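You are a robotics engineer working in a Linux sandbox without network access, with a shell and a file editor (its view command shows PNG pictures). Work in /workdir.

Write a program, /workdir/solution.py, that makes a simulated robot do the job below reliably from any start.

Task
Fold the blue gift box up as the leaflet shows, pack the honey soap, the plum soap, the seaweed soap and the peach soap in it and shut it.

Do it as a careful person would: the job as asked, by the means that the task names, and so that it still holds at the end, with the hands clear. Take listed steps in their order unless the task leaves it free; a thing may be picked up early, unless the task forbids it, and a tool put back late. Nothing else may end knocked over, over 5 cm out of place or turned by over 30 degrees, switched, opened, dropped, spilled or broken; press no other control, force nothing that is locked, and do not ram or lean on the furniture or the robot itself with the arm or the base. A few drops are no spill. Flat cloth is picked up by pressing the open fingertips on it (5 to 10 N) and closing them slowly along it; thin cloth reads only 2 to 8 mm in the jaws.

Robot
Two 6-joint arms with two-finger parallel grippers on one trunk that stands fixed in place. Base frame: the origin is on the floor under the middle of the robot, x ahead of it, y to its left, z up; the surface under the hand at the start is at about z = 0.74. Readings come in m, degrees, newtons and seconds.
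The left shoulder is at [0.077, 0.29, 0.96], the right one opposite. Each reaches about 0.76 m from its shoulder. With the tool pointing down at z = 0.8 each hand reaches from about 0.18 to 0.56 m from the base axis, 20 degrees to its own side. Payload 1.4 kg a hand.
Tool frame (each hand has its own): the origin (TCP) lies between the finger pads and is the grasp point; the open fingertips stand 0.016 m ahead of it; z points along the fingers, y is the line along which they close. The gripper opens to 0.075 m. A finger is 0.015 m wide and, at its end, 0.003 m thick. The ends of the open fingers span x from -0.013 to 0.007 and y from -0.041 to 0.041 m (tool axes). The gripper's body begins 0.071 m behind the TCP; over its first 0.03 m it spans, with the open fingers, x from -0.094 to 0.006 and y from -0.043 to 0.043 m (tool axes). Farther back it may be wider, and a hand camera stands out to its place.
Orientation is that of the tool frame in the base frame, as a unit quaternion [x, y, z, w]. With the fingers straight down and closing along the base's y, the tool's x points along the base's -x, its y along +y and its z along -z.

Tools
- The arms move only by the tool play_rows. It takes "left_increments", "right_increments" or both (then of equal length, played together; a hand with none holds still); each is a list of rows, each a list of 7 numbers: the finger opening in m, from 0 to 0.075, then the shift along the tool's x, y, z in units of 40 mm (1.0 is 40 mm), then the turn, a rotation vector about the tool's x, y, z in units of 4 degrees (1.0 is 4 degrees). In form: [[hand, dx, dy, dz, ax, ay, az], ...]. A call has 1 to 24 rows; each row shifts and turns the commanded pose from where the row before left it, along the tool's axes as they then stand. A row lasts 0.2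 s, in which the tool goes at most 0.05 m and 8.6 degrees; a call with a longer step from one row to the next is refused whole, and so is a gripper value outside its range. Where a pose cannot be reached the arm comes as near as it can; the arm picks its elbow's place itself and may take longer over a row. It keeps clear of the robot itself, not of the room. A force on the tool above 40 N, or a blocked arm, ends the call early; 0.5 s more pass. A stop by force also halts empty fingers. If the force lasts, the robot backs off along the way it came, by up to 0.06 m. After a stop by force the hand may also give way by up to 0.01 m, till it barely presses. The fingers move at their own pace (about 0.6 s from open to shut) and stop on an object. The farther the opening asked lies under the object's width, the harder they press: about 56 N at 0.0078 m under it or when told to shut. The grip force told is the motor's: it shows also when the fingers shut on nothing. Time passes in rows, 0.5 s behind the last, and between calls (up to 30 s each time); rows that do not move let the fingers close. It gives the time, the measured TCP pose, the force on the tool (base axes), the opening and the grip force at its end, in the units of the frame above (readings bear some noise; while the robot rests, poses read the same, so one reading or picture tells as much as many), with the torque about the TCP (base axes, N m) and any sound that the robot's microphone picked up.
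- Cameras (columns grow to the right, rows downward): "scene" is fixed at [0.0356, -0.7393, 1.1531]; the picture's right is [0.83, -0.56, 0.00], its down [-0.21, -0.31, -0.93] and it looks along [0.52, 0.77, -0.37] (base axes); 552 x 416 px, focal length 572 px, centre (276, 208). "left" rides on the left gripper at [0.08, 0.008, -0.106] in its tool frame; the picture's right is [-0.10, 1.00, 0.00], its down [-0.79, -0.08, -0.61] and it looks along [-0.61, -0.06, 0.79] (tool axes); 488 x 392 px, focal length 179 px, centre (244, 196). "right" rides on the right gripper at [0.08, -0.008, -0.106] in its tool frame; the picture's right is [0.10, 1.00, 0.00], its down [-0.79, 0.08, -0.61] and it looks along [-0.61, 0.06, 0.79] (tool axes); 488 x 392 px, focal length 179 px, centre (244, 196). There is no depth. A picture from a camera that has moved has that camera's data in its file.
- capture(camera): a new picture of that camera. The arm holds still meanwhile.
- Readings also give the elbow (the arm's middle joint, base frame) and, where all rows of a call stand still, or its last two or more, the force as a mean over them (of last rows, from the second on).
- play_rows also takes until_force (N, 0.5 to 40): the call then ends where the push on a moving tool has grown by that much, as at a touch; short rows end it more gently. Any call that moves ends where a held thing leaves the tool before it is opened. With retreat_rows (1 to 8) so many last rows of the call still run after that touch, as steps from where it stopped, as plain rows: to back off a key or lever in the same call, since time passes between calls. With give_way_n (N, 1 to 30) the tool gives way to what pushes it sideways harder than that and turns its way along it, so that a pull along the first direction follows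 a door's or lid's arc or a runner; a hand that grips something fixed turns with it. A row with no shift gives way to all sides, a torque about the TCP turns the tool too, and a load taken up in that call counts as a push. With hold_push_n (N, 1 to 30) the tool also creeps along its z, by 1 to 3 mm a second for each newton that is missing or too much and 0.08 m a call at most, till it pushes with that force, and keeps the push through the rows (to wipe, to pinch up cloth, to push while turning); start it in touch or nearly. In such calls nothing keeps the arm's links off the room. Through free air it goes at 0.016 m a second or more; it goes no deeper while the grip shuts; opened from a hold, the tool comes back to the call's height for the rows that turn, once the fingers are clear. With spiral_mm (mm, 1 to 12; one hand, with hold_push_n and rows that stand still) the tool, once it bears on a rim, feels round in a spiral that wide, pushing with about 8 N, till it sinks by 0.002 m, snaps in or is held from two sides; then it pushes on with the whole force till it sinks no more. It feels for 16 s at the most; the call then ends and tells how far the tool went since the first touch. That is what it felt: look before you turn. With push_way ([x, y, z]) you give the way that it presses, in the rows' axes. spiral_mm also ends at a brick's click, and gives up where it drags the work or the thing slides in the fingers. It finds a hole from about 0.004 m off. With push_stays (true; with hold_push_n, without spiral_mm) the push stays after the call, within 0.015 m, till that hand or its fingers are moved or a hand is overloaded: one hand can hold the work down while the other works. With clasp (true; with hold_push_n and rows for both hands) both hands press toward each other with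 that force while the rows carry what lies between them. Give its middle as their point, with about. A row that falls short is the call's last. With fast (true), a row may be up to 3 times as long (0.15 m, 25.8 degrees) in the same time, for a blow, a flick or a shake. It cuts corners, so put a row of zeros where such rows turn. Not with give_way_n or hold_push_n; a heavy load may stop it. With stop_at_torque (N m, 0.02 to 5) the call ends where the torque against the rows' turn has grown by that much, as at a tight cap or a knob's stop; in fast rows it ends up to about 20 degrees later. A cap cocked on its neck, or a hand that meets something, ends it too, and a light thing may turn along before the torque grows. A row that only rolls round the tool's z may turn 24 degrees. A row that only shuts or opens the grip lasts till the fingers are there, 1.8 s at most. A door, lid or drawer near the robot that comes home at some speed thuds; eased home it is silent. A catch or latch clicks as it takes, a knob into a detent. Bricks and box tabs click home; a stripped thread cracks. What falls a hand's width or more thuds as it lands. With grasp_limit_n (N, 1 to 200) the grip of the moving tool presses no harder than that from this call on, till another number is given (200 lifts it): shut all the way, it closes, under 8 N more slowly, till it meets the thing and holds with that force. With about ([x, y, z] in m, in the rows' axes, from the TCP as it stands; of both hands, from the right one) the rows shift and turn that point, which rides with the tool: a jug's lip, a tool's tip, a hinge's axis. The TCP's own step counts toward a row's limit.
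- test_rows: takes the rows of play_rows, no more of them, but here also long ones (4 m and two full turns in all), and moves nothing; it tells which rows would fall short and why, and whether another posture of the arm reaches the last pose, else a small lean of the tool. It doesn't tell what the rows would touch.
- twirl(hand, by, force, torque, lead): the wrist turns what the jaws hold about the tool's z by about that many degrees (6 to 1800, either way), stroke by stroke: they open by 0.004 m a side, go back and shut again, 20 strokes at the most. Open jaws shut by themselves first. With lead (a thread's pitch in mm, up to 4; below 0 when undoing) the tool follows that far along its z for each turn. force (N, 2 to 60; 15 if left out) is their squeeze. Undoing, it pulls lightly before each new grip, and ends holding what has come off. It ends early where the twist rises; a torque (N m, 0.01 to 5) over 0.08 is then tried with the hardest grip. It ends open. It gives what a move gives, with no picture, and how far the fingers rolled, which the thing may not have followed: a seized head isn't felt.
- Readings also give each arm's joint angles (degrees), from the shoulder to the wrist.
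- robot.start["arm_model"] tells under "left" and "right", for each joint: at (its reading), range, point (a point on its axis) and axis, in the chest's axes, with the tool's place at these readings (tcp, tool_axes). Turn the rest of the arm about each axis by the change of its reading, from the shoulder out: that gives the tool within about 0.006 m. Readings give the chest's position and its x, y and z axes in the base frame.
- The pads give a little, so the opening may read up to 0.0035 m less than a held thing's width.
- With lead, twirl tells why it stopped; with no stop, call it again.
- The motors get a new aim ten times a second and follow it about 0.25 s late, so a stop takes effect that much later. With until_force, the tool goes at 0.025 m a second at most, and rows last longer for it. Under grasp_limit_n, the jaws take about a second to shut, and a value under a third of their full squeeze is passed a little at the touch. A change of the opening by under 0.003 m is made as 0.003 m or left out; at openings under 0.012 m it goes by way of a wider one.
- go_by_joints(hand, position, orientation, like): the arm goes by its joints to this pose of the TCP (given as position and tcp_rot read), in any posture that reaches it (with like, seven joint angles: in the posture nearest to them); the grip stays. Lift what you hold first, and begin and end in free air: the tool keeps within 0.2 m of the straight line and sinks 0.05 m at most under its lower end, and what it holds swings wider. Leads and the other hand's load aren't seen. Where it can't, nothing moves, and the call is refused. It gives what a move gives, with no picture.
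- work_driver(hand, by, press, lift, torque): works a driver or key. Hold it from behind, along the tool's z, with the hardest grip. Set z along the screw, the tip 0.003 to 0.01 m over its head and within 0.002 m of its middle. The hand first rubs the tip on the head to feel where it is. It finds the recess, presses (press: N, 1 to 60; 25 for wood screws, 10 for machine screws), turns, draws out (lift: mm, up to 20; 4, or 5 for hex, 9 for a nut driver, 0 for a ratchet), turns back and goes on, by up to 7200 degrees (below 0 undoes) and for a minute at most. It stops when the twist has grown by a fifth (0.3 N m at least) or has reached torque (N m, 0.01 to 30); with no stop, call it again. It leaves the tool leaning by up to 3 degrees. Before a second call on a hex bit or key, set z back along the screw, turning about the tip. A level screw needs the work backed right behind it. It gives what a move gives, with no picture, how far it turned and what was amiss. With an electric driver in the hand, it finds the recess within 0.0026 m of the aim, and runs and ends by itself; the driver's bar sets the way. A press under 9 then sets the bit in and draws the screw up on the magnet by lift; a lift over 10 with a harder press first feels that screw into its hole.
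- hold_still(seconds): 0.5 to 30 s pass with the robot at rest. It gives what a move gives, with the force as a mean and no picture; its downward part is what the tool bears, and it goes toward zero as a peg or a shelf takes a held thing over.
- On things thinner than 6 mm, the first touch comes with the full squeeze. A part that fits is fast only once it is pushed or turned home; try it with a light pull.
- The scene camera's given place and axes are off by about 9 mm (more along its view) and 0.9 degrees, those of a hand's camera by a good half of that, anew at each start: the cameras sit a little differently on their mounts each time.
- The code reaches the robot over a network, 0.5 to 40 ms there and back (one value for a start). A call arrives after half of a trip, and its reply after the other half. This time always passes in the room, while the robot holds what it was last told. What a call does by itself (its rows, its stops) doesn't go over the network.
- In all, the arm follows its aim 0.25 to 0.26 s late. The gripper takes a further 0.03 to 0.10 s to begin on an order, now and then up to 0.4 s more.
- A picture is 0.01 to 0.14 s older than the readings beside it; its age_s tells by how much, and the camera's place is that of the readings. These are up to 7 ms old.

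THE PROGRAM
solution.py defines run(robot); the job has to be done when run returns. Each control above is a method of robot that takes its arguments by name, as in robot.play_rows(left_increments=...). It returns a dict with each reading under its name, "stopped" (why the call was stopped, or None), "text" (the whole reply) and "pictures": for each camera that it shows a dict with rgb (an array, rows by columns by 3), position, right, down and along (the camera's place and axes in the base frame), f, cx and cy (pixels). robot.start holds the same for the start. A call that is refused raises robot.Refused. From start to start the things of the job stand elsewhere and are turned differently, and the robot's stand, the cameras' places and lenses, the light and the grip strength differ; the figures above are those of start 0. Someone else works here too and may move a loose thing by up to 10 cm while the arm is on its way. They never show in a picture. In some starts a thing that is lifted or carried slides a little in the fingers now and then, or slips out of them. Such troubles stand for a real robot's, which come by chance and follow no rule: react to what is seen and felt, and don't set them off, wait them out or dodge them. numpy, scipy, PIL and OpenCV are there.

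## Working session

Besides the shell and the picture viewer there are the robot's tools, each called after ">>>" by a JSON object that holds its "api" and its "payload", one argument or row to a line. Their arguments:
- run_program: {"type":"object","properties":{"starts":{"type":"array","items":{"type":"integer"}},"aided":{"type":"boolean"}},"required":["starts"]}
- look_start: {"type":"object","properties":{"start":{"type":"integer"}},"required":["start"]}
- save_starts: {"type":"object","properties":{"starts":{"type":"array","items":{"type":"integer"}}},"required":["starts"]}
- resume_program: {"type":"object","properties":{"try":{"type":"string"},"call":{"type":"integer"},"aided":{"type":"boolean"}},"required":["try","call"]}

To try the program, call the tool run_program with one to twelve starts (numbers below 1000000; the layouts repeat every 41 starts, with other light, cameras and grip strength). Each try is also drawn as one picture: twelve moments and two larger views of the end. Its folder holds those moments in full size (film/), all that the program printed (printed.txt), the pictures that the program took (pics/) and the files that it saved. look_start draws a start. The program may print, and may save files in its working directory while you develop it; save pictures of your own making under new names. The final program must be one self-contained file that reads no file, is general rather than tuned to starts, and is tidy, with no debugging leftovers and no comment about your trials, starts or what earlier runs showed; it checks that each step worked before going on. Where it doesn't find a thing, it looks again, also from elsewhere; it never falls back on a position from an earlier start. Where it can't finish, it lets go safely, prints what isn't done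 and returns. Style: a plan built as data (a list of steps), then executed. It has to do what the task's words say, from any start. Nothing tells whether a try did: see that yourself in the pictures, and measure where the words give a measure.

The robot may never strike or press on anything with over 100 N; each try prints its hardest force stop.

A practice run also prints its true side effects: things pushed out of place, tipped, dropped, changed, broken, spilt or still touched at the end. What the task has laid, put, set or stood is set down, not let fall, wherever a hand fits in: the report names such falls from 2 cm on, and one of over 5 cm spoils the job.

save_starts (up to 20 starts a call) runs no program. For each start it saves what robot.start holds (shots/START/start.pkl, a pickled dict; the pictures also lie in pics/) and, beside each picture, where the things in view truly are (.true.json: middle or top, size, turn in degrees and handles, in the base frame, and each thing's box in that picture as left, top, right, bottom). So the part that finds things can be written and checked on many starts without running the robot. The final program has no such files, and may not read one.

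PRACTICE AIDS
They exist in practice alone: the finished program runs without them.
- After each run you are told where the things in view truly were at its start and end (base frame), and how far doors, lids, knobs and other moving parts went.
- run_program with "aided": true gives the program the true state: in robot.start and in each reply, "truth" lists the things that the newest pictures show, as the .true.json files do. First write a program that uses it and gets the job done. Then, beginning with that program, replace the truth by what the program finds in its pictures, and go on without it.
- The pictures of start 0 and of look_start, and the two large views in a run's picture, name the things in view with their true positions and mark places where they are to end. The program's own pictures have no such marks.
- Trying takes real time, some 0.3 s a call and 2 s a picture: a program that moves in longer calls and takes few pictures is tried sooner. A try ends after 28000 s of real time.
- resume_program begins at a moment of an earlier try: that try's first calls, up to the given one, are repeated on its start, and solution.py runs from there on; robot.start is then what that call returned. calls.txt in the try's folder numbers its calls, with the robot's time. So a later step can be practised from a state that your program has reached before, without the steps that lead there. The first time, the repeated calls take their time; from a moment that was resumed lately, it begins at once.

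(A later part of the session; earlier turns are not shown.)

```bash
cd /workdir; sed -n 1,420p dev/steps.py
```

```text
def lean(out=0, forward=0, yaw=0):
    """A left hand's turn: its body leans outward, its tip points forward, its slanted flank is turned inward."""
    return ry(-forward) @ rx(-out) @ rz(-yaw) @ DOWN


FORWARD, INWARD, UP = vec(1, 0, 0), vec(0, -1, 0), vec(0, 0, 1)
WORKPLACE = vec(0.385, 0, BOARD)
OPEN = 0.075
AJAR = 17


def sided(hand, origin, axes, p, R, grip=0.0, at=TIP, push=(0, 0, 0)):
    """A waypoint in that frame, given as for the left hand and mirrored for the right."""
    M = np.eye(3) if hand == 'left' else MIRROR
    return Way(origin + axes @ M @ p, axes @ M @ R @ M, grip, M @ at, axes @ M @ push)


def at_workplace(hand, p, R, grip=0.0):
    return sided(hand, WORKPLACE, np.eye(3), p, R, grip)


class Job:
    """The robot and what it knows of the box."""

    def __init__(self, robot):
        self.rig, self.sight = Rig(robot), Sight()
        self.far, self.slots, self.taken, self.holds = 0.0, [0.0625, 0.0225, -0.02, -0.0625], {}, {}

    def way(self, hand, *args, **named):
        """A waypoint in the box's frame."""
        return sided(hand, *self.sight.pose(), *args, **named)

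    def local(self, p):
        origin, axes = self.sight.pose()
        return (p - origin) @ axes

    def move(self, hand, ways, **options):
        self.rig.move({hand: ways}, **options)

    def view(self, camera):
        self.rig.last = {**self.rig.last, **self.rig.robot.capture(camera=camera)}
        picture = self.rig.last['pictures'][camera]
        if camera not in self.sight.casts:
            self.sight.casts[camera] = colour_cast(picture['rgb'])
        view = View(self.rig, camera, picture, self.sight.casts[camera])
        view.place(self.sight.errors[camera])
        view.mask_arms()
        return view

    def look(self, folds=(), moved=0.01, enough=0.7):
        """Finds the box again. folds tells, for those that were worked, the angle to expect and the range to search."""
        sight, folds, views = self.sight, dict(folds), [self.view(camera) for camera in CAMERAS]
        doubt = np.r_[moved, moved, 300 * moved, [10 if fold in folds else 2 for fold in FOLDS]]
        for fold, (angle, *_) in folds.items():
            sight[fold] = angle
        expected, fits, ranges = sight.box.copy(), [], {fold: limits for fold, (_, *limits) in folds.items() if limits}
        while len(fits) < 2 and not any(quality > enough for _, quality, _ in fits):
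            sight.box = expected.copy()
            if fits:
                sight.search(views, folds)
                sight.scan(views, ranges, folds)
            sight.fit(views, doubt, (24, 16, 10, 6))
            sight.scan(views, ranges)
            sight.fit(views, doubt, (8, 6, 4, 3))
            points, shown, _ = sight.support(views).sum(1)
            fits.append((sight.agreement(views), shown / (points + 10), sight.box))
        _, quality, sight.box = max(fits, key=lambda fit: fit[0])
        if quality < 0.5:
            sight.box = expected
            raise Trouble('the box is not where it was expected')
        return views

    def expect(self, fold, low, high):
        if not low <= self.sight[fold] <= high:
            raise Trouble('the %s stands at %.0f degrees' % (fold, self.sight[fold]))

    def pinch(self, hand, way, force, thickest=0.004):
        """Shuts the fingers and makes sure that card is between them."""
        self.move(hand, [way.but(grip=0)] * 6, squeeze=force)
        if not 0.0005 < self.rig.opening(hand) < thickest:
            raise Trouble('the %s hand missed the card' % hand)

    def keep_hold(self, hand):
        """Notes that this hand keeps the half-folded box from tipping, till it backs off."""
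        self.holds[hand] = self.rig.way[hand], self.rig.opening(hand)

    def holding(self, hand):
        return hand in self.holds and self.rig.opening(hand) > self.holds[hand][1] - 0.0008


# Getting ready
SURVEY = [((0.0, 0.15, 0.2), (10, 28, 0)), ((0.07, 0.12, 0.12), (25, 35, 45)), ((-0.01, 0.1, 0.1), (35, 10, 90)),
          ((0.05, 0.15, 0.13), (45, 30, 60)), ((0.0, 0.2, 0.1), (55, 12, 0)), ((0.0, 0.13, 0.13), (20, 50, 20)),
          ((0.04, 0.18, 0.09), (-3, 18, 30)), ((-0.02, 0.1, 0.08), (25, 0, 60))]


def survey(job):
    """Looks at the flat blank from many sides. That finds it, and tells the errors of the cameras and arms."""
    sight, doubt, views = job.sight, np.r_[0.02, 0.02, 5, [0.01] * len(FOLDS)], []
    for p, turn in SURVEY:
        job.rig.move({hand: at_workplace(hand, p, lean(*turn), OPEN) for hand in HANDS}, step=0.04)
        views += [job.view(camera) for camera in (HANDS if views else CAMERAS)]
    for first in (3, 7, len(views)):
        sight.box[:3] = find_blank(views[:first])
        for count in (first, len(views)):
            sight.fit(views[:count], doubt, (24, 24, 16, 16, 10, 6, 4, 3, 3), calibrate=True)
        expected, shown, _ = sight.support(views).sum(1)
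        if shown > 0.8 * expected + 200:
            break
    else:
        raise Trouble('the blank is not to be seen')
    for hand in HANDS:
        job.rig.arm[hand].errors = sight.errors[hand][6:]
        job.rig.sync(hand, OPEN)
    origin, axes = sight.pose()
    corners = origin + OUTLINE @ axes.T
    job.far = max(corners[:, 0].max(), np.median([board_end(view, corners.mean(0)) for view in views[:5]])) + 0.012


PIVOT, NEAREST = vec(0.046, 0, 0), 0.185
SPOTS = [vec(x, y, CARD) for x, y in both_sides([(-0.086, 0), (-0.08, 0.114), (0, 0.126), (0.08, 0.114), (0.175, 0.112), (0.175, 0)])]


def course(job, flat=True):
    """The places (origin, yaw) that take the box to the workplace, clear of the robot and of what stands behind the board."""
    origin, axes = job.sight.pose()
    start, first, places = origin + axes @ PIVOT, wrap(job.sight.box[2]), []
    for part in np.linspace(0, 1, 3 + int(abs(first) / 9)):
        yaw = first * (1 - part)
        origin = start + part * (WORKPLACE + PIVOT - start) - rz(yaw) @ PIVOT
        if part and flat:
            reach = OUTLINE @ rz(yaw)[0]
            origin[0] = min(max(origin[0], NEAREST - reach.min()), job.far - reach.max())
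        places.append((origin, yaw))
    return places


def slide(job, flat=True):
    """Slides and turns the box to the workplace under two fingertips."""
    for attempt in range(9):
        places = course(job, flat)
        (origin, yaw), goal = places[0], places[-1][0]
        if max(abs(yaw) / 2, np.linalg.norm(goal - origin) / 0.006) < 1 + 0.12 * attempt:
            return
        places = [place for place in places if abs(place[1] - yaw) < 50]
        half = rz(-(yaw + places[-1][1]) / 2)
        drag(job, places, {h: min(SPOTS, key=lambda spot: np.linalg.norm(spot - PIVOT - half @ (-0.035, 0.125 * SIDE[h], 0)))
                           for h in HANDS})
        job.rig.move({h: way.but((0, 0.01 * SIDE[h], 0.04) - 0.035 * way.R[:, 2]) for h, way in job.rig.way.items()})
        job.look()
    raise Trouble('the box would not slide into place')


def drag(job, places, spots):
    """Takes the box through these places by two spots of it, and draws on till it is seen at the last."""
    def tip(hand, p):
        out = np.interp(p[1] * SIDE[hand], (0, 0.12), (25, 15))
        return at_workplace(hand, vec(0, 0, 0), lean(out, np.interp(p[0], (0.3, 0.6), (6, 26)), 45)).but(p=p)

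    def drawing(way, shift):
        return way.but(push=down + 4.2 * shift / max(np.linalg.norm(shift), 0.004))

    rig, down = job.rig, -6 * UP
    paths = {h: [tip(h, o + rz(a) @ spots[h]) for o, a in places] for h in HANDS}
    rig.move({h: [p[0].but(0.08 * UP - 0.02 * p[0].R[:, 2]), p[0].but(0.015 * UP)] for h, p in paths.items()})
    rig.move({h: [p[0], p[0].but(push=down)] for h, p in paths.items()}, step=0.005)
    rig.move({h: [drawing(p[0], p[1].p - p[0].p)] + [drawing(b, b.p - a.p) for a, b in zip(p, p[1:])] for h, p in paths.items()}, step=0.012)
    job.sight.box[:3] = *places[-1][0][:2], places[-1][1]
    for attempt in range(3):
        job.look(moved=0.02)
        origin, axes = job.sight.pose()
        short = {h: p[-1].p - origin - axes @ spots[h] for h, p in paths.items()}
        rests = {h: p[-1].but((rig.point(h) - p[-1].p) * (1, 1, 0)) for h, p in paths.items()}
        if attempt == 2 or not 0.005 < max(map(np.linalg.norm, short.values())) < 0.04:
            break
        rig.move({h: drawing(rests[h].but((1 + 0.7 * attempt) * short[h]), short[h]) for h in HANDS}, step=0.006)
    rig.move({h: [w.but(push=down), w, w.but(0.03 * UP)] for h, w in rests.items()})


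BESIDE = [((0.08, 0.31, 0.17), (0, 30, 0)), ((0.02, 0.31, 0.17), (0, 17, 0)), ((-0.06, 0.29, 0.15), (0, -4, 0))]
ELSEWHERE = [((0.08, 0.43, 0.17), (0, 30, 0)), ((-0.03, 0.43, 0.17), (0, 5, 0)), ((0.0, 0.24, 0.19), (12, 30, 30)), ((-0.04, 0.06, 0.13), (10, 0, 75))]


def look_for_soaps(job, hand, places=BESIDE):
    """Looks about with this hand. Returns where the soaps lie that show, and the views."""
    views = []
    for p, turn in places:
        job.move(hand, at_workplace(hand, p, lean(*turn), OPEN), step=0.04)
        views.append(job.view(hand))
    if places is ELSEWHERE:
        job.move(hand, at_workplace(hand, (-0.04, 0.27, 0.15), lean(0, 0, 50), OPEN))
    return soaps_in(views), views


def soaps_in(views):
    soaps = {name: SoapFinder(views, name).lying(BOARD) for name in SOAPS}
    return {name: x for name, x in soaps.items() if x is not None}


def needed_ground(job, flat):
    """The cells where no soap's middle may lie: where the blank will pass, and where the hands come low."""
    taken = np.zeros(GROUND.shape[:2], np.uint8)
    places = course(job) if flat else [(job.sight.pose()[0], 0)]
    for origin, yaw in places:
        draw_blank(taken, GROUND[0, 0], origin, yaw)
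    x, y = np.moveaxis(GROUND - places[-1][0], 2, 0)[:2]
    hands = (abs(x) < 0.07) & (abs(y) < 0.335) | (flat | (x < 0)) & (abs(y) < 0.275)
    return hands | (cv2.distanceTransform(1 - taken, cv2.DIST_L2, 5) * CELL < 0.045)


def cell_of(p):
    return tuple(((p[:2] - GROUND[0, 0, :2]) / CELL).round().astype(int))


def make_room(job, hand):
    """Sets the soaps aside that lie in the way on this hand's side."""
    needed = needed_ground(job, True)
    for _ in range(6):
        soaps, views = look_for_soaps(job, hand)
        name = next((name for name, x in soaps.items() if x[1] * SIDE[hand] > 0 and needed[cell_of(x)]), None)
        if name is None:
            return park(job, hand)
        set_aside(job, hand, name, soaps, views, needed)
    raise Trouble('the soaps could not be set aside')


def set_aside(job, hand, name, soaps, views, needed):
    """Takes a soap to an even, free spot within easy reach."""
    def unevenness(view):
        (_, light, free), patch = view.ground(), np.ones((19, 19))
        return 0.2 * np.clip(cv2.dilate(light, patch) - cv2.erode(light, patch) - 0.15, 0, 0.5) + 0.3 * (free < 0.99)

    cost = np.linalg.norm(GROUND[..., :2] - (0.42, 0.3 * SIDE[hand]), axis=2) + np.min([unevenness(view) for view in views], 0)
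    cost += cv2.dilate(needed.astype(np.float32), np.ones((7, 7)))
    for other in soaps.keys() - {name}:
        cost += np.linalg.norm(GROUND[..., :2] - soaps[other][:2], axis=2) < 0.095
    spot = GROUND[np.unravel_index(cost.argmin(), cost.shape)]
    puts = [Way(spot + 0.004 * UP, rz(-yaw * SIDE[hand]) @ lean(0, tilt), at=PAD) for yaw in (0, 70) for tilt in (0, 15, 30, -15)]
    if best_grip(job, hand, name, soaps, puts, ANY_SPIN)[0] < 0:
        draw_toward(job, hand, soaps[name], spot)
    elif put := pick(job, hand, name, soaps, views, puts, ANY_SPIN):
        job.move(hand, put.but(0.06 * UP))
        if holds_soap(job, hand):
            set_down(job, hand, put.but((TABLE - BOARD) * UP), job.taken[hand].grip)


def draw_toward(job, hand, soap, spot):
    """Slides a soap that no grip reaches part of the way to that spot, under the fingertips."""
    (x, y), shift = soap[:2] - job.rig.arm[hand].point[1, :2], vec(*spot[:2] - soap[:2], 0)
    shift *= min(1, 0.08 / np.linalg.norm(shift))
    top = sided(hand, vec(*soap[:2], BOARD + 0.018) - 0.1 * shift, rz(math.degrees(math.atan2(y, x))), vec(0, 0, 0),
                lean(0, np.interp(math.hypot(x, y), (0.25, 0.65), (5, 45)), 80))
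    job.move(hand, [top.but(0.1 * UP + shift), top.but(0.04 * UP), top, top.but(push=-4 * UP)])
    job.move(hand, [top.but(shift, push=-4 * UP), top.but(0.9 * shift), top.but(shift + 0.08 * UP)], step=0.012)


ANY_SPIN = 0, 180, 90, 270
PAD = vec(-0.003, 0, 0.016)
FINGERS = np.array([(x, y, -0.014) for x in (-0.022, -0.006, 0.01) for y in (0, 0.009)])


def clearance(way, soaps):
    """The gap in millimetres between the open fingers and the nearest of these soaps."""
    finger = FINGERS + (0, way.grip / 2, 0)
    points = way.p + np.r_[finger, finger @ MIRROR] @ way.R.T
    gaps = [(abs((points - (*x[:2], 0)) @ rz(x[2]))[:, :2] - SOAP_SIZE / 2).max(1).min() for x in soaps]
    return 1000 * min(gaps, default=1)


def best_grip(job, hand, name, soaps, puts, spins=(0, 180)):
    """Of the ways to take a soap and put it as in one of puts, the best: the room it leaves, how to take and to put it."""
    def options():
        for put in puts:
            for spin in spins:
                turn = wrap(soap[2] + spin - math.degrees(math.atan2(put.R[1, 1], put.R[0, 1])))
                take = Way(vec(*soap[:2], soap[3] + 0.004), rz(turn) @ put.R, at=PAD)
                room = job.rig.margin(hand, [take.but(0.075 * UP + 0.015 * FORWARD), take.but(0.075 * UP), take, put.but(0.08 * UP), put])
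                for play in (0.021, 0.013):
                    take = take.but(grip=min(OPEN, SOAP_SIZE[spin // 90 % 2] + play))
                    gap = clearance(take, [x for other, x in soaps.items() if other != name])
                    yield (min(15, room) + 4 * min(5, gap) + 300 * play - 30 * take.R[2, 2] - 0.02 * abs(turn) - 100 * (room < 0),
                           min(room, gap + 1), take, put)
    soap = soaps[name]
    return max(options(), key=lambda option: option[0])[1:]


def pick(job, hand, name, soaps, views, puts, spins=(0, 180)):
    """Takes a soap up, after a closer look from above. Tells how to put it, or None if it is not in hand."""
    for _ in range(3):
        soap, (_, take, put) = soaps[name], best_grip(job, hand, name, soaps, puts, spins)
        job.move(hand, take.but(0.07 * UP, grip=OPEN))
        view = job.view(hand)
        seen = SoapFinder([view], name).lying(BOARD)
        if seen is None:
            return None
        if np.linalg.norm(seen[:2] - soap[:2]) < 0.02 and abs(sin(seen[2] - soap[2])) < 0.3:
            break
        soaps, views = {**soaps, name: seen}, [view]
    else:
        return None
    on_board, on_table = (SoapFinder(views + [view], name).settle(vec(*seen[:3], floor))[0] for floor in (BOARD, TABLE))
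    seen[3] = TABLE if on_table > 1.04 * on_board else BOARD
    seen = SoapFinder([view], name).settle(seen)[2]
    take = take.but(p=vec(*seen[:2], seen[3] + 0.004), R=rz(wrap(2 * (seen[2] - soap[2])) / 2) @ take.R)
    follow(job, hand, [take.but(0.035 * UP), take])
    take = job.taken[hand] = job.rig.way[hand]
    job.move(hand, [take.but(grip=0)] * 6, squeeze=15)
    job.move(hand, take.but(0.07 * UP, grip=0), step=0.015)
    return put if holds_soap(job, hand) else None


def holds_soap(job, hand):
    if job.rig.way[hand].grip or not 0.03 < job.rig.opening(hand) < 0.058:
        job.taken.pop(hand, None)
    return hand in job.taken


def set_down(job, hand, put, opening):
    job.move(hand, [put, put.but(push=-2 * UP)])
    rest = put.but((job.rig.point(hand) - put.p) * UP, grip=opening)
    del job.taken[hand]
    job.move(hand, [rest] * 3 + [rest.but(0.08 * UP)])


# Folding
def press(job, hand, p, R, force=18, side=(0, 0)):
    if job.holding(hand):
        back_off(job, hand)
    spot = job.way(hand, (*p, CARD), R)
    job.move(hand, [spot.but(0.07 * UP - 0.04 * spot.R[:, 2]), spot.but(0.015 * UP)])
    job.move(hand, [spot, job.way(hand, (*p, CARD), R, push=(*side, -force))], step=0.005)


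def back_off(job, hand, by=0.07, up=0.03):
    now = job.rig.way[hand].but(push=(0, 0, 0))
    job.holds.pop(hand, None)
    job.move(hand, [now, now.but(up * UP - by * now.R[:, 2])], newton=6)


def bear(job, hand, force):
    job.move(hand, job.rig.way[hand].but(push=-force * UP), newton=5)


def park(job, *hands):
    """Takes hands aside, to where their cameras see the box."""
    ways = {hand: at_workplace(hand, (0.05, 0.24, 0.16), lean(10, 20, 12)) for hand in hands}
    job.rig.move({hand: [way.but(grip=job.rig.way[hand].grip), way] for hand, way in ways.items()})


def follow(job, hand, ways, most=0.015, **options):
    """Goes from waypoint to waypoint and makes up for what the soft arm trails."""
    lead = vec(0, 0, 0)
    for way in ways:
        job.move(hand, way.but(lead), **options)
        lead += 0.8 * (way.p - job.rig.point(hand))
        lead *= most / max(most, np.linalg.norm(lead))


def sideways(job, hand, by):
    return job.sight.pose()[1] @ (0, SIDE[hand] * by, 0)


def swing(job, hand, crease, inward, angle, radius, R, along=0.0, across=0.0, grip=0.0, at=TIP, normal=UP):
    """The waypoint at a flap's face, pushing toward its crease (along) and onto its face (across)."""
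    radial = -cos(angle) * inward + sin(angle) * normal
    tangent = sin(angle) * inward + cos(angle) * normal
    return job.way(hand, crease + radius * radial, R, grip, at, across * tangent - along * radial)


def stroke_edge(job, hand, crease, inward, radius, back, stages):
    """Presses the fingertips on a flap's edge and draws it up. Tells how many stages the edge stayed with them."""
    rig, R = job.rig, lean(back, 20)
    at = min((vec(x, y, 0.016) for x in (-0.003, 0.007) for y in (-0.003, 0.003)), key=lambda c: R @ c @ (UP - 0.5 * inward))

    def flat(gap, z, forward=0, down=0):
        return job.way(hand, crease - (radius + gap) * inward + z * UP, R, 0, at, forward * inward - down * UP)

    def overshoot():
        way = rig.way[hand]
        return (rig.point(hand) - way.p) @ (job.way(hand, crease, R).p - way.p) / radius

    job.move(hand, [flat(0.025, 0.035), flat(0.015, 0.012)])
    job.move(hand, [flat(0.015, 0, 0, 5), flat(-0.01, -0.003, 1, 5), flat(0, 0, stages[0][0][1], 5)], step=0.006, newton=2)
    most, angle, held = overshoot() + 0.009, 0, 0
    for stage in stages:
        job.move(hand, [swing(job, hand, crease, inward, a, radius, R, force, min(3.2, 0.6 + a / 4), at=at) for a, force in stage], newton=2)
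        angle = stage[-1][0]
        if overshoot() > most:
            break
        held += 1
    job.move(hand, [swing(job, hand, crease, inward, a, radius + d, R, at=at) for a, d in ((angle, 0.008), (max(angle - 15, 15), 0.03))], newton=4)
    return held


def pry(job, hand, flap, crease, radius):
    """Lifts a flat flap by friction on its edge, far enough to stay ajar."""
    lift = [[(a, 8) for a in range(2, 21, 2)], [(a, 8) for a in range(23, 45, 3)]]
    widen = [[(a, min(6, 8 - a / 10)) for a in range(3, 70, 4)]]
    for back in (-5, -1, 3, -8, 8, -3, 12, 1) * 2:
        lifted = stroke_edge(job, hand, crease, INWARD, radius, back, lift)
        if lifted:
            stroke_edge(job, hand, crease, INWARD, radius, 18, widen)
        job.move(hand, job.way(hand, crease - (radius + 0.025) * INWARD + 0.06 * UP, lean(15, 20)))
        job.look({flap: (25 if lifted else 0, 0, 70)}, moved=0.004)
        if job.sight[flap] > AJAR:
            return
    raise Trouble('the %s would not lift' % flap)


def pry_side(job, hand):
    if job.sight[hand + ' inner'] > AJAR:
        return
    park(job, hand)
    press(job, OTHER[hand], (0.0, 0.0), lean(38, 0, 30), 20, side=(0, -4))
    pry(job, hand, hand + ' inner', vec(0, 0.1606, 0), 0.06)
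    back_off(job, OTHER[hand])
    park(job, OTHER[hand])
```

```bash
cd /workdir; cat dev/model.py; cat dev/vision.py
```

```text
# The box. Its frame: origin under the middle of the base, x toward the lid, y along the creases of the long walls.
CARD = 0.002
DEPTH, WIDTH, WALL = 0.056, 0.096, 0.06
MIRROR = np.diag([1.0, -1.0, 1.0])
EAR = [(0.057, 0.0935), (0.057, 0.142), (0.062, 0.147), (0.098, 0.147), (0.114, 0.116), (0.115, 0.0935)]


def both_sides(half):
    return half + [(x, -y) for x, y in reversed(half)]


def make_panels():
    """name: (parent, a point of its crease, the way from the crease into the panel, outline), all as the blank lies flat."""
    panels = {
        'base': (None, (0, 0), (1, 0), both_sides([(-0.056, 0.096), (0.056, 0.096)])),
        'front': ('base', (-0.056, 0), (-1, 0), both_sides([(-0.1156, 0.0935), (-0.056, 0.0935)])),
        'back': ('base', (0.056, 0), (1, 0), both_sides([(0.056, 0.0935), (0.116, 0.0935)])),
        'lid': ('back', (0.116, 0), (1, 0), both_sides([(0.116, 0.0878), (0.2257, 0.0878)])),
        'tuck': ('lid', (0.2257, 0), (1, 0), both_sides([(0.2257, 0.0805), (0.259, 0.0805), (0.273, 0.0745), (0.279, 0.0605)])),
    }
    for side, s in SIDE.items():
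        for name, parent, y, outline in (
                ('outer', 'base', 0.096, [(-0.056, 0.096), (-0.056, 0.156), (0.056, 0.156), (0.056, 0.096)]),
                ('top', side + ' outer', 0.156, [(-0.056, 0.156), (-0.056, 0.1606), (0.056, 0.1606), (0.056, 0.156)]),
                ('inner', side + ' top', 0.1606, [(-0.053, 0.1606), (-0.053, 0.2195), (0.053, 0.2195), (0.053, 0.1606)]),
                ('front ear', 'front', 0.0935, [(-x, y) for x, y in EAR]),
                ('back ear', 'back', 0.0935, EAR),
                ('wing', 'lid', 0.0878, [(0.117, 0.0878), (0.122, 0.101), (0.13, 0.114), (0.145, 0.129), (0.165, 0.141), (0.2, 0.141), (0.2235, 0.0878)])):
            panels[side + ' ' + name] = (parent, (0, s * y), (0, s), [(a, s * b) for a, b in outline])
    return panels


PANELS = make_panels()


def panel_frames(folds):
    """Where each panel stands in the box's frame, as (R, t), with the creases folded by these angles."""
    frames = {}
    for name, (parent, crease, outward, _) in PANELS.items():
        if parent is None:
            frames[name] = np.eye(3), np.zeros(3)
            continue
        R, t = frames[parent]
        point, turn = vec(*crease, CARD / 2), rot((outward[1], -outward[0], 0), folds.get(name, 0))
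        frames[name] = R @ turn, t + R @ (point - turn @ point)
    return frames


# Seeing: the box's edges are matched with those in the pictures.
NAMES = list(PANELS)
FOLDS = NAMES[1:]
CAMERAS = HANDS + ('scene',)
CUBE = np.array([(x, y, z) for x in (-1, 1) for y in (-1, 1) for z in (-1, 1)], float)
BALL = np.r_[CUBE * 0.65, np.eye(3) * 1.1, -np.eye(3) * 1.1]
BLUE = 0.19


def hangs_on(name, fold):
    return name is not None and (name == fold or hangs_on(PANELS[name][0], fold))


def panel_sides():
    """Each panel as half planes, and points along its sides with their outward way and their panel's number."""
    planes, points, ways, owners = np.zeros((len(NAMES), 8, 3)), [], [], []
    for k, name in enumerate(NAMES):
        outline = np.array(PANELS[name][3])
        for i, (a, b) in enumerate(zip(outline, np.roll(outline, -1, 0))):
            way = (b - a)[::-1] * (1, -1) / np.linalg.norm(b - a)
            way *= np.sign(way @ (a - outline.mean(0)))
            planes[k, i] = *way, -way @ a
            count = max(1, round(np.linalg.norm(b - a) / 0.006))
            points += [(*(a + (b - a) * (j + 0.5) / count), 0) for j in range(count)]
            ways += [(*way, 0)] * count
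            owners += [k] * count
    return planes, np.array(points), np.array(ways), np.array(owners)


PLANES, EDGE_POINTS, EDGE_WAYS, EDGE_OWNERS = panel_sides()
HANGS = np.array([[hangs_on(name, fold) for fold in FOLDS] for name in NAMES])


def sure_panels(unsure):
    """Which panels hang on none of these folds."""
    return ~(HANGS & [fold in unsure for fold in FOLDS]).any(1)


def spin_about(points, axes):
    """The motions (shift at the origin, turn) of one degree about these axes."""
    return np.radians(np.c_[np.cross(points, axes), axes])


def free_motions(point, axes):
    return np.r_[np.c_[axes.T, np.zeros((3, 3))], spin_about(np.tile(point, (3, 1)), axes.T)]


def block(low, high):
    return (vec(*low) + high) / 2 + CUBE * (vec(*high) - low) / 2


def arm_hulls(rig, hand, own):
    """Convex bodies that cover an arm, each as points. Its own camera does not see itself."""
    p, R, joints, _ = rig.pose(hand)
    half = rig.opening(hand) / 2
    finger = np.r_[block((-0.006, half - 0.003, 0.01), (0.011, half + 0.007, 0.02)),
                   block((-0.09, half - 0.003, -0.075), (0.011, half + 0.031, -0.062))]
    parts = [finger, finger @ MIRROR, block((-0.098, -0.07, -0.135), (0.012, 0.07, -0.068))]
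    parts += [] if own else [block((0, -0.028, -0.138), (0.105, 0.028, -0.082))]
    links = [np.r_[a + r * BALL, b + r * BALL] for a, b, r in zip(joints, joints[1:], (0.06, 0.06, 0.05, 0.048, 0.04))]
    return [p + part @ R.T for part in parts] + links


def colour_cast(rgb):
    """A camera's tint, from the brightest of a picture's nearly grey pixels."""
    pixels = rgb[::3, ::3].reshape(-1, 3).astype(float)
    pixels = pixels[(np.ptp(pixels, axis=1) < 0.3 * pixels.max(1)) & (pixels.max(1) < 250)]
    white = pixels[pixels.sum(1) >= np.percentile(pixels.sum(1), 85)].mean(0)
    return white / white.mean()


class View:
    """One picture, with how its camera stood and what the arms hide in it."""

    def __init__(self, rig, camera, picture, cast):
        self.camera, self.arm = camera, rig.arm.get(camera)
        self.f, self.centre = picture['f'], vec(picture['cx'], picture['cy']) - 0.5
        p = np.array(picture['position'])
        R = Rotation.from_matrix(np.array([picture[k] for k in ('right', 'down', 'along')]).T).as_matrix()
        if self.arm:
            self.q = rig.joints(camera)
            self.shares = self.arm.error_shares(self.q)
            tool, axes = self.arm.forward(self.q)[:2]
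            p, R = axes.T @ (p - tool), axes.T @ R
        self.mount = p, R
        self.rgb = cv2.GaussianBlur((picture['rgb'] / cast).astype(np.float32), (0, 0), 0.6)
        red, _, blue = np.moveaxis(self.rgb, 2, 0)
        self.layers = np.dstack([(blue - red) / (blue + red + 20), np.log(self.rgb.mean(2) + 10), np.ones_like(red)])
        self.hulls = [hull for hand in HANDS for hull in arm_hulls(rig, hand, hand == camera)]

    def place(self, errors, play=np.zeros(6)):
        """Sets where the camera stands, and how each of its errors (mount, then arm) and its play move it."""
        p, R = self.mount
        p, R = p + R @ errors[:3], R @ turned(np.radians(errors[3:6]))
        arm = np.zeros((7, 6))
        if self.arm:
            tool, axes, points, joint_axes = self.arm.forward(self.q + self.shares @ errors[6:])
            p, R, arm = tool + axes @ p, axes @ R, self.shares.T @ spin_about(points, joint_axes)
        pivot, turn = p + R[:, 2] * (0.14 if self.arm else 0.9), turned(np.radians(play[3:]))
        self.p, self.R = pivot + play[:3] + turn @ (p - pivot), turn @ R
        self.motions = np.r_[free_motions(self.p, self.R), arm, free_motions(pivot, np.eye(3))]

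    def project(self, points):
        seen = (points - self.p) @ self.R
        return self.centre + self.f * seen[..., :2] / np.maximum(seen[..., 2:], 1e-3)

    def rays(self, pixels):
        return np.insert((pixels - self.centre) / self.f, 2, 1, axis=-1) @ self.R.T

    def cover(self, hulls):
        """The pixels that these convex bodies take."""
        mask = np.zeros(self.rgb.shape[:2], np.uint8)
        for hull in hulls:
            depth = (hull - self.p) @ self.R[:, 2] - 0.01
            near, far, ahead = hull[depth <= 0, None], hull[depth > 0], depth[depth > 0]
            cuts = far + (near - far) * (ahead / (ahead - depth[depth <= 0, None]))[..., None]
            if len(far):
                pixels = self.project(np.r_[far, cuts.reshape(-1, 3)])
                cv2.fillConvexPoly(mask, cv2.convexHull(pixels.round().astype(np.int32)), 1)
        return mask > 0

    def mask_arms(self):
        """Rules out what the arms hide. Of the rest, what is blue or enclosed by blue makes the silhouette."""
        free = self.layers[..., 2] = ~self.cover(self.hulls)
        blue = cv2.medianBlur((free & (self.layers[..., 0] > BLUE)).astype(np.uint8), 5)
        blue = cv2.morphologyEx(blue, cv2.MORPH_CLOSE, np.ones((11, 11)))
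        self.silhouette = free & (cv2.fillPoly(blue, cv2.findContours(blue, cv2.RETR_EXTERNAL, cv2.CHAIN_APPROX_SIMPLE)[0], 1) > 0)

    def sample(self, pixels, layers=None):
        return cv2.remap(self.layers if layers is None else layers, pixels.astype(np.float32), None, cv2.INTER_LINEAR)

    def ground(self):
        """Blueness, light and whether it is in sight, for each cell of the board's level."""
        return np.moveaxis(self.sample(self.project(GROUND)), 2, 0)

    def edges(self, frames, reach):
        """The box's edge points that should show: their number, place, pixel and outward normal, whether they stand
        against the background, and how much of an edge the picture has along each normal."""
        Rs, ts = frames
        eye = np.einsum('kij,ki->kj', Rs, self.p - ts)
        face = CARD * (eye[:, 2] > CARD / 2)
        R = Rs[EDGE_OWNERS]
        points = np.einsum('nij,nj->ni', R, EDGE_POINTS) + ts[EDGE_OWNERS] + R[:, :, 2] * face[EDGE_OWNERS, None]
        way = np.einsum('nij,nj->ni', R, EDGE_WAYS)
        pixels = self.project(points)
        normal = (self.project(points + 1e-4 * np.cross(R[:, :, 2], way)) - pixels)[:, ::-1] * (1, -1)
        normal *= np.sign(((self.project(points + 1e-4 * way) - pixels) * normal).sum(1))[:, None]
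        normal /= np.linalg.norm(normal, axis=1)[:, None] + 1e-12
        ids = np.flatnonzero(((points - self.p) @ self.R[:, 2] > 0.03) & (self.sample(pixels[None])[0, :, 2] > 0.99))
        rays = self.rays(np.r_[pixels[ids] - 3 * normal[ids], pixels[ids] + 3 * normal[ids]]) @ Rs
        depth = (face - eye[:, 2])[:, None] / (rays[..., 2] + 1e-12)
        hits = np.insert(eye[:, None, :2] + depth[..., None] * rays[..., :2], 2, 1, axis=2)
        depth[(depth < 0) | ((hits @ PLANES.transpose(0, 2, 1)).max(2) > 0)] = np.inf
        inner, outer = np.where(np.isinf(depth.min(0)), -1, depth.argmin(0)).reshape(2, -1)
        flush = (abs((Rs[inner, :, 2] * Rs[outer, :, 2]).sum(1)) > 0.9) & (outer >= 0)
        flush &= abs(((points[ids] - ts[outer]) * Rs[outer, :, 2]).sum(1) - face[outer]) < 0.002
        keep = (inner == EDGE_OWNERS[ids]) & ~flush
        ids, clear = ids[keep], outer[keep, None] < 0
        lines = pixels[ids, None] + normal[ids, None] * np.arange(-reach - 3, reach + 4)[:, None]
        blue, light, free = np.moveaxis(self.sample(lines) if len(ids) else np.zeros((0, 2 * reach + 7, 3)), 2, 0)
        within, beyond = blue[:, :-6], blue[:, 6:]
        strength = np.where(clear, (blue[:, 2:-4] - blue[:, 4:-2]) / 0.12 * (within - beyond > 0.1) * (beyond < BLUE),
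                            abs(light[:, 2:-4] - light[:, 4:-2]) / 0.12 * (beyond > BLUE))
        strength *= (within > BLUE) & (free[:, :-6] > 0.99) & (free[:, 6:] > 0.99)
        keep = (free[:, reach] > 0.99) & (free[:, reach + 6] > 0.99)
        ids = ids[keep]
        return ids, points[ids], pixels[ids], normal[ids], clear[keep, 0], strength[keep]


class Sight:
    """What is known of the box (x, y, yaw, then its folds) and of the cameras' and arms' errors."""
    ERRORS = {'left': vec(0.002, 0.002, 0.007, 0.4, 0.4, 0.4, 0.7, 1.2, 1.8, 3, 1.2, 2, 2.5),
              'scene': vec(0.006, 0.006, 0.012, 0.7, 0.7, 0.7, *[1e-6] * 7)}
    ERRORS['right'] = ERRORS['left']
    PLAY = {'left': np.repeat((0.0012, 0.3), 3), 'right': np.repeat((0.0012, 0.3), 3), 'scene': np.repeat((0.001, 0.05), 3)}

    def __init__(self):
        self.box = np.zeros(3 + len(FOLDS))
        self.errors, self.casts = {camera: np.zeros(13) for camera in CAMERAS}, {}

    def __getitem__(self, fold):
        return self.box[3 + FOLDS.index(fold)]

    def __setitem__(self, fold, angle):
        self.box[3 + FOLDS.index(fold)] = angle

    def pose(self):
        return vec(*self.box[:2], BOARD), rz(self.box[2])

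    def frames(self):
        origin, axes = self.pose()
        Rs, ts = map(np.array, zip(*panel_frames(dict(zip(FOLDS, self.box[3:]))).values()))
        return axes @ Rs, origin + ts @ axes.T

    def motions(self, frames):
        creases = np.array([R @ (*PANELS[n][1], CARD / 2) + t for n, R, t in zip(NAMES, *frames)])
        axes = np.array([R @ (PANELS[n][2][1], -PANELS[n][2][0], 0) for n, R in zip(NAMES, frames[0])])
        return np.r_[free_motions(self.pose()[0], np.eye(3))[[0, 1, 5]], spin_about(creases[1:], axes[1:])]

    def fit(self, views, doubt, reaches, calibrate=False):
        """Moves the box, within its doubt, till its edges lie on the pictures'. Tells what doubt is left."""
        size = len(self.box)
        blocks = {camera: size + 13 * k + np.arange(13) for k, camera in enumerate(CAMERAS)}
        plays = size + 39 + np.arange(6 * len(views)).reshape(-1, 6)
        x = np.concatenate([self.box, *(self.errors[c] for c in CAMERAS), np.zeros(plays.size)])
        expected = x.copy()
        expected[size:] *= not calibrate
        spread = np.concatenate([doubt, *(self.ERRORS[c] * (1 if calibrate else 1e-3) for c in CAMERAS),
                                 *(self.PLAY[view.camera] for view in views)])
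        for reach in reaches:
            frames = self.frames()
            rows, misses, motions = [], [], self.motions(frames)
            for view, play in zip(views, plays):
                view.place(x[blocks[view.camera]], x[play])
                ids, points, pixels, normal, clear, strength = view.edges(frames, reach)
                score = np.minimum(strength, 1.5) * (1 - 0.5 * abs(np.linspace(-1, 1, 2 * reach + 1)))
                near = abs(np.arange(2 * reach + 1) - score.argmax(1)[:, None]) <= 2
                weight = np.maximum(strength, 0) ** 3 * near + 1e-12
                miss = weight @ np.arange(-reach, reach + 1) / weight.sum(1)
                found = (score.max(1) > 0.35) & (clear | (reach < 8))
                depth = (points - view.p) @ view.R[:, 2]
                slope = np.c_[view.f * normal, -(normal * (pixels - view.centre)).sum(1)] @ view.R.T / depth[:, None]
                wrench = np.c_[slope, np.cross(points, slope)]
                row = np.zeros((len(ids), len(x)))
                row[:, :size] = wrench @ motions.T
                row[:, 3:size] *= HANGS[EDGE_OWNERS[ids]]
                row[:, np.r_[blocks[view.camera], play]] = -wrench @ view.motions.T
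                noise = np.hypot(np.where(clear, 1.0, 2.0), 0.0008 * view.f / depth)
                rows.append((row / noise[:, None])[found])
                misses.append(np.c_[miss / noise, miss][found])
            rows, misses, step = np.concatenate(rows) * spread, np.concatenate(misses), np.zeros(len(x))
            for scale in (1, 0.5, 0.3, 0.3):
                left = (misses[:, 0] - rows @ step) * misses[:, 1] / (misses[:, 0] + 1e-12)
                weighted = rows.T / (1 + (left / (scale * reach)) ** 2) ** 2 * min(1, 4 / reach) ** 2
                stiffness = weighted @ rows + np.eye(len(x))
                step = np.linalg.solve(stiffness, weighted @ misses[:, 0] + (expected - x) / spread)
            x += step * spread
            self.box, self.errors = x[:size].copy(), {c: x[blocks[c]] for c in CAMERAS}
        for view, play in zip(views, plays):
            view.place(x[blocks[view.camera]], x[play])
        return (spread * np.sqrt(np.diag(np.linalg.inv(stiffness))))[:size]

    def support(self, views):
        """For each panel: how many of its edge points should show, how many do, and how many lie off the silhouette."""
        frames, counts = self.frames(), np.zeros((3, len(NAMES)))
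        for view in views:
            ids, _, pixels, normal, _, strength = view.edges(frames, 2)
            column, row = (pixels - 3 * normal).round().astype(int).T
            for count, values in zip(counts, (np.ones(len(ids)), np.clip(strength.max(1), 0, 1), ~view.silhouette[row, column])):
                count += np.bincount(EDGE_OWNERS[ids], values, len(NAMES))
        return counts

    def left_over(self, views):
        """How much of the silhouettes the box does not cover, in square centimetres."""
        panels = [t + np.array(panel[3]) @ R[:, :2].T for panel, R, t in zip(PANELS.values(), *self.frames())]
        return sum(np.count_nonzero(view.silhouette & ~view.cover(panels)) * (100 * np.linalg.norm(self.pose()[0] - view.p) / view.f) ** 2
                   for view in views)

    def agreement(self, views, unsure=()):
        return vec(-0.4, 1, -0.6) @ self.support(views) @ sure_panels(unsure) - 0.2 * self.left_over(views)

    def search(self, views, unsure):
        """Sets the box to the place nearby where most of it falls on blue."""
        (Rs, ts), origin = self.frames(), self.pose()[0]
        sure = sure_panels(unsure)[EDGE_OWNERS]
        points = (np.einsum('nij,nj->ni', Rs[EDGE_OWNERS], EDGE_POINTS - 0.004 * EDGE_WAYS) + ts[EDGE_OWNERS])[sure][::4] - origin
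        shifts = np.array([(x, y, 0) for x in range(-14, 15) for y in range(-14, 15)]) * 0.01
        votes = {view: (view.silhouette - np.float32(0.7)) * view.layers[..., 2] for view in views}

        def best_shift(turn):
            score = sum(view.sample(view.project(origin + shifts[:, None] + points @ rz(turn).T), votes[view]).sum(1) for view in views)
            return score.max() - 0.03 * abs(turn), *shifts[score.argmax(), :2], turn

        self.box[:3] += max(map(best_shift, range(-60, 61, 5)))[1:]

    def scan(self, views, ranges, unsure=()):
        """Sets folds, one by one, to the angle in their range that agrees best with the pictures."""
        def trial(angle):
            self[fold] = angle
            return self.agreement(views, unsure)

        for fold, limits in ranges.items():
            unsure = set(unsure) - {fold}
            self[fold] = max(sorted([self[fold], *range(*limits, 3)], key=lambda a: abs(a - self[fold])), key=trial)


CELL = 0.004
GROUND = np.dstack(np.meshgrid(np.arange(0.1, 0.85, CELL), np.arange(-0.65, 0.65, CELL), BOARD, indexing='ij'))
OUTLINE = np.array([(x, y, 0) for panel in PANELS.values() for x, y in panel[3]])


def draw_blank(cells, corner, origin, yaw):
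    """Marks the flat blank in a map of cells that begins at that corner."""
    for panel in PANELS.values():
        outline = (np.array(panel[3]) @ rz(yaw)[:2, :2].T + origin[:2] - corner[:2]) / CELL
        cv2.fillPoly(cells, [outline[:, ::-1].round().astype(np.int32)], 1)
    return cells


def find_blank(views):
    """Where the flat blank lies, roughly, by the blue on the board's level: x, y, yaw."""
    blue, seen = 0, 0.5
    for view in views:
        blueness, _, free = view.ground()
        blue, seen = blue + np.where(blueness > BLUE, 1, -1) * free, seen + free
    evidence = np.pad(blue / seen, 75).astype(np.float32)

    def best_place(yaw):
        shape = draw_blank(np.zeros((151, 151), np.float32), vec(0, 0), vec(75, 75) * CELL, yaw)
        score = cv2.matchTemplate(evidence, 2 * shape - cv2.dilate(shape, np.ones((11, 11))), cv2.TM_CCORR)
        return score.max(), *GROUND[np.unravel_index(score.argmax(), score.shape)][:2], yaw

    return max(map(best_place, range(-180, 180, 3)))[1:]


def board_end(view, middle):
    """How far ahead the dark board reaches, behind that point on it; 0 if the picture does not tell."""
    blueness, light, free = view.ground()
    ahead, aside = np.moveaxis(GROUND - middle, 2, 0)[:2]
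    bare = (free > 0.99) & (blueness < BLUE) & (abs(aside) < 0.3)
    if not (bare & (abs(ahead) < 0.15)).any():
        return 0
    bright = bare & (ahead > 0) & (light > np.median(light[bare & (abs(ahead) < 0.15)]) + 0.3)
    rows = np.flatnonzero(bright.sum(1) > 0.3 * bare.sum(1) + 8)
    return GROUND[rows[0], 0, 0] if len(rows) else 0


# The soaps: hue, its spread and the least saturation of the wrapping at either side of the white band.
SOAPS = {'honey': (48, 14, 0.36), 'plum': (272, 22, 0.2), 'seaweed': (106, 24, 0.22), 'peach': (0, 18, 0.15)}
SOAP_SIZE = vec(0.054, 0.036)
SOAP_PARTS = [block((a, -0.018, -0.009), (b, 0.018, 0.009)) for a, b in ((-0.027, -0.01), (-0.01, 0.01), (0.01, 0.027))]


class SoapFinder:
    """Lays a soap's shape over the pixels of its colour."""

    def __init__(self, views, name):
        hue, spread, least = SOAPS[name]
        self.views, self.evidence = views, []
        for view in views:
            h, s, v = np.moveaxis(cv2.cvtColor(view.rgb, cv2.COLOR_RGB2HSV), 2, 0)
            self.evidence.append(np.where((abs(wrap(h - hue)) < spread) & (s > least) & (v > 25), 1, -1) * view.layers[..., 2])

    def match(self, centre, axes):
        """The pixels that agree with a soap there less those that do not, and the count of both."""
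        total = np.zeros(2)
        for view, evidence in zip(self.views, self.evidence):
            if (centre - view.p) @ view.R[:, 2] < 0.05:
                continue
            shape, eye = np.zeros(evidence.shape, np.uint8), (view.p - centre) @ axes[:, 0]
            for k in np.argsort([-abs(eye - x) for x in (-0.02, 0, 0.02)]):
                corners = (view.project(centre + SOAP_PARTS[k] @ axes.T) * 8).round().astype(np.int32)
                cv2.fillConvexPoly(shape, cv2.convexHull(corners), int(k != 1), shift=3)
            covered = evidence[shape.view(bool)]
            total += covered.sum(), abs(covered).sum()
        return total

    def refine(self, pose, x, steps):
        """Climbs from x to where pose(x) matches best. Tells the match, its quality and that x."""
        best = self.match(*pose(x))
        for scale in (1, 0.5, 0.25, 0.12):
            for _ in range(8):
                trials = [x + scale * step for step in np.r_[np.diag(steps), -np.diag(steps)] if step.any()]
                matches = np.array([self.match(*pose(trial)) for trial in trials])
                if matches[:, 0].max() <= best[0]:
                    break
                x, best = trials[matches[:, 0].argmax()], matches[matches[:, 0].argmax()]
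        return best[0], best[0] / (best[1] + 20), x

    @staticmethod
    def flat(x):
        return vec(*x[:2], x[3] + 0.009), rz(x[2])

    def settle(self, x):
        return self.refine(self.flat, x, (0.004, 0.004, 10, 0))

    def stands_out(self, x):
        """Whether the colour ends near that place, as a soap's does."""
        around = [self.flat(x)[0] + CUBE * (0.055, 0.055, 0.015)]
        votes = np.concatenate([evidence[view.cover(around)] for view, evidence in zip(self.views, self.evidence)])
        return votes.sum() < -0.5 * abs(votes).sum()

    def lying(self, floor):
        """Where the soap lies on that level (x, y, yaw, level), or None."""
        guesses = [vec(x + 0.018 * cos(a), y + 0.018 * sin(a), a, floor)
                   for x, y in self.patches(floor + 0.012) for a in range(0, 360, 30)]
        guesses = sorted(filter(self.stands_out, guesses), key=lambda x: -self.match(*self.flat(x))[0])
        _, quality, x = max(map(self.settle, guesses[:3]), key=lambda fit: fit[0], default=(0, 0, None))
        return x if quality > 0.2 else None

    def patches(self, z):
        """Where the largest patches of the soap's colour would be at that height."""
        for view, evidence in zip(self.views, self.evidence):
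            _, _, sizes, middles = cv2.connectedComponentsWithStats((evidence > 0).astype(np.uint8))
            for k in np.argsort(-sizes[1:, cv2.CC_STAT_AREA])[:6] + 1:
                ray = view.rays(middles[k])
                x, y, _ = view.p + ray * (z - view.p[2]) / min(ray[2], -1e-3)
                if sizes[k, cv2.CC_STAT_AREA] > 15 and 0.15 < x < 0.78 and abs(y) < 0.65:
                    yield x, y
```

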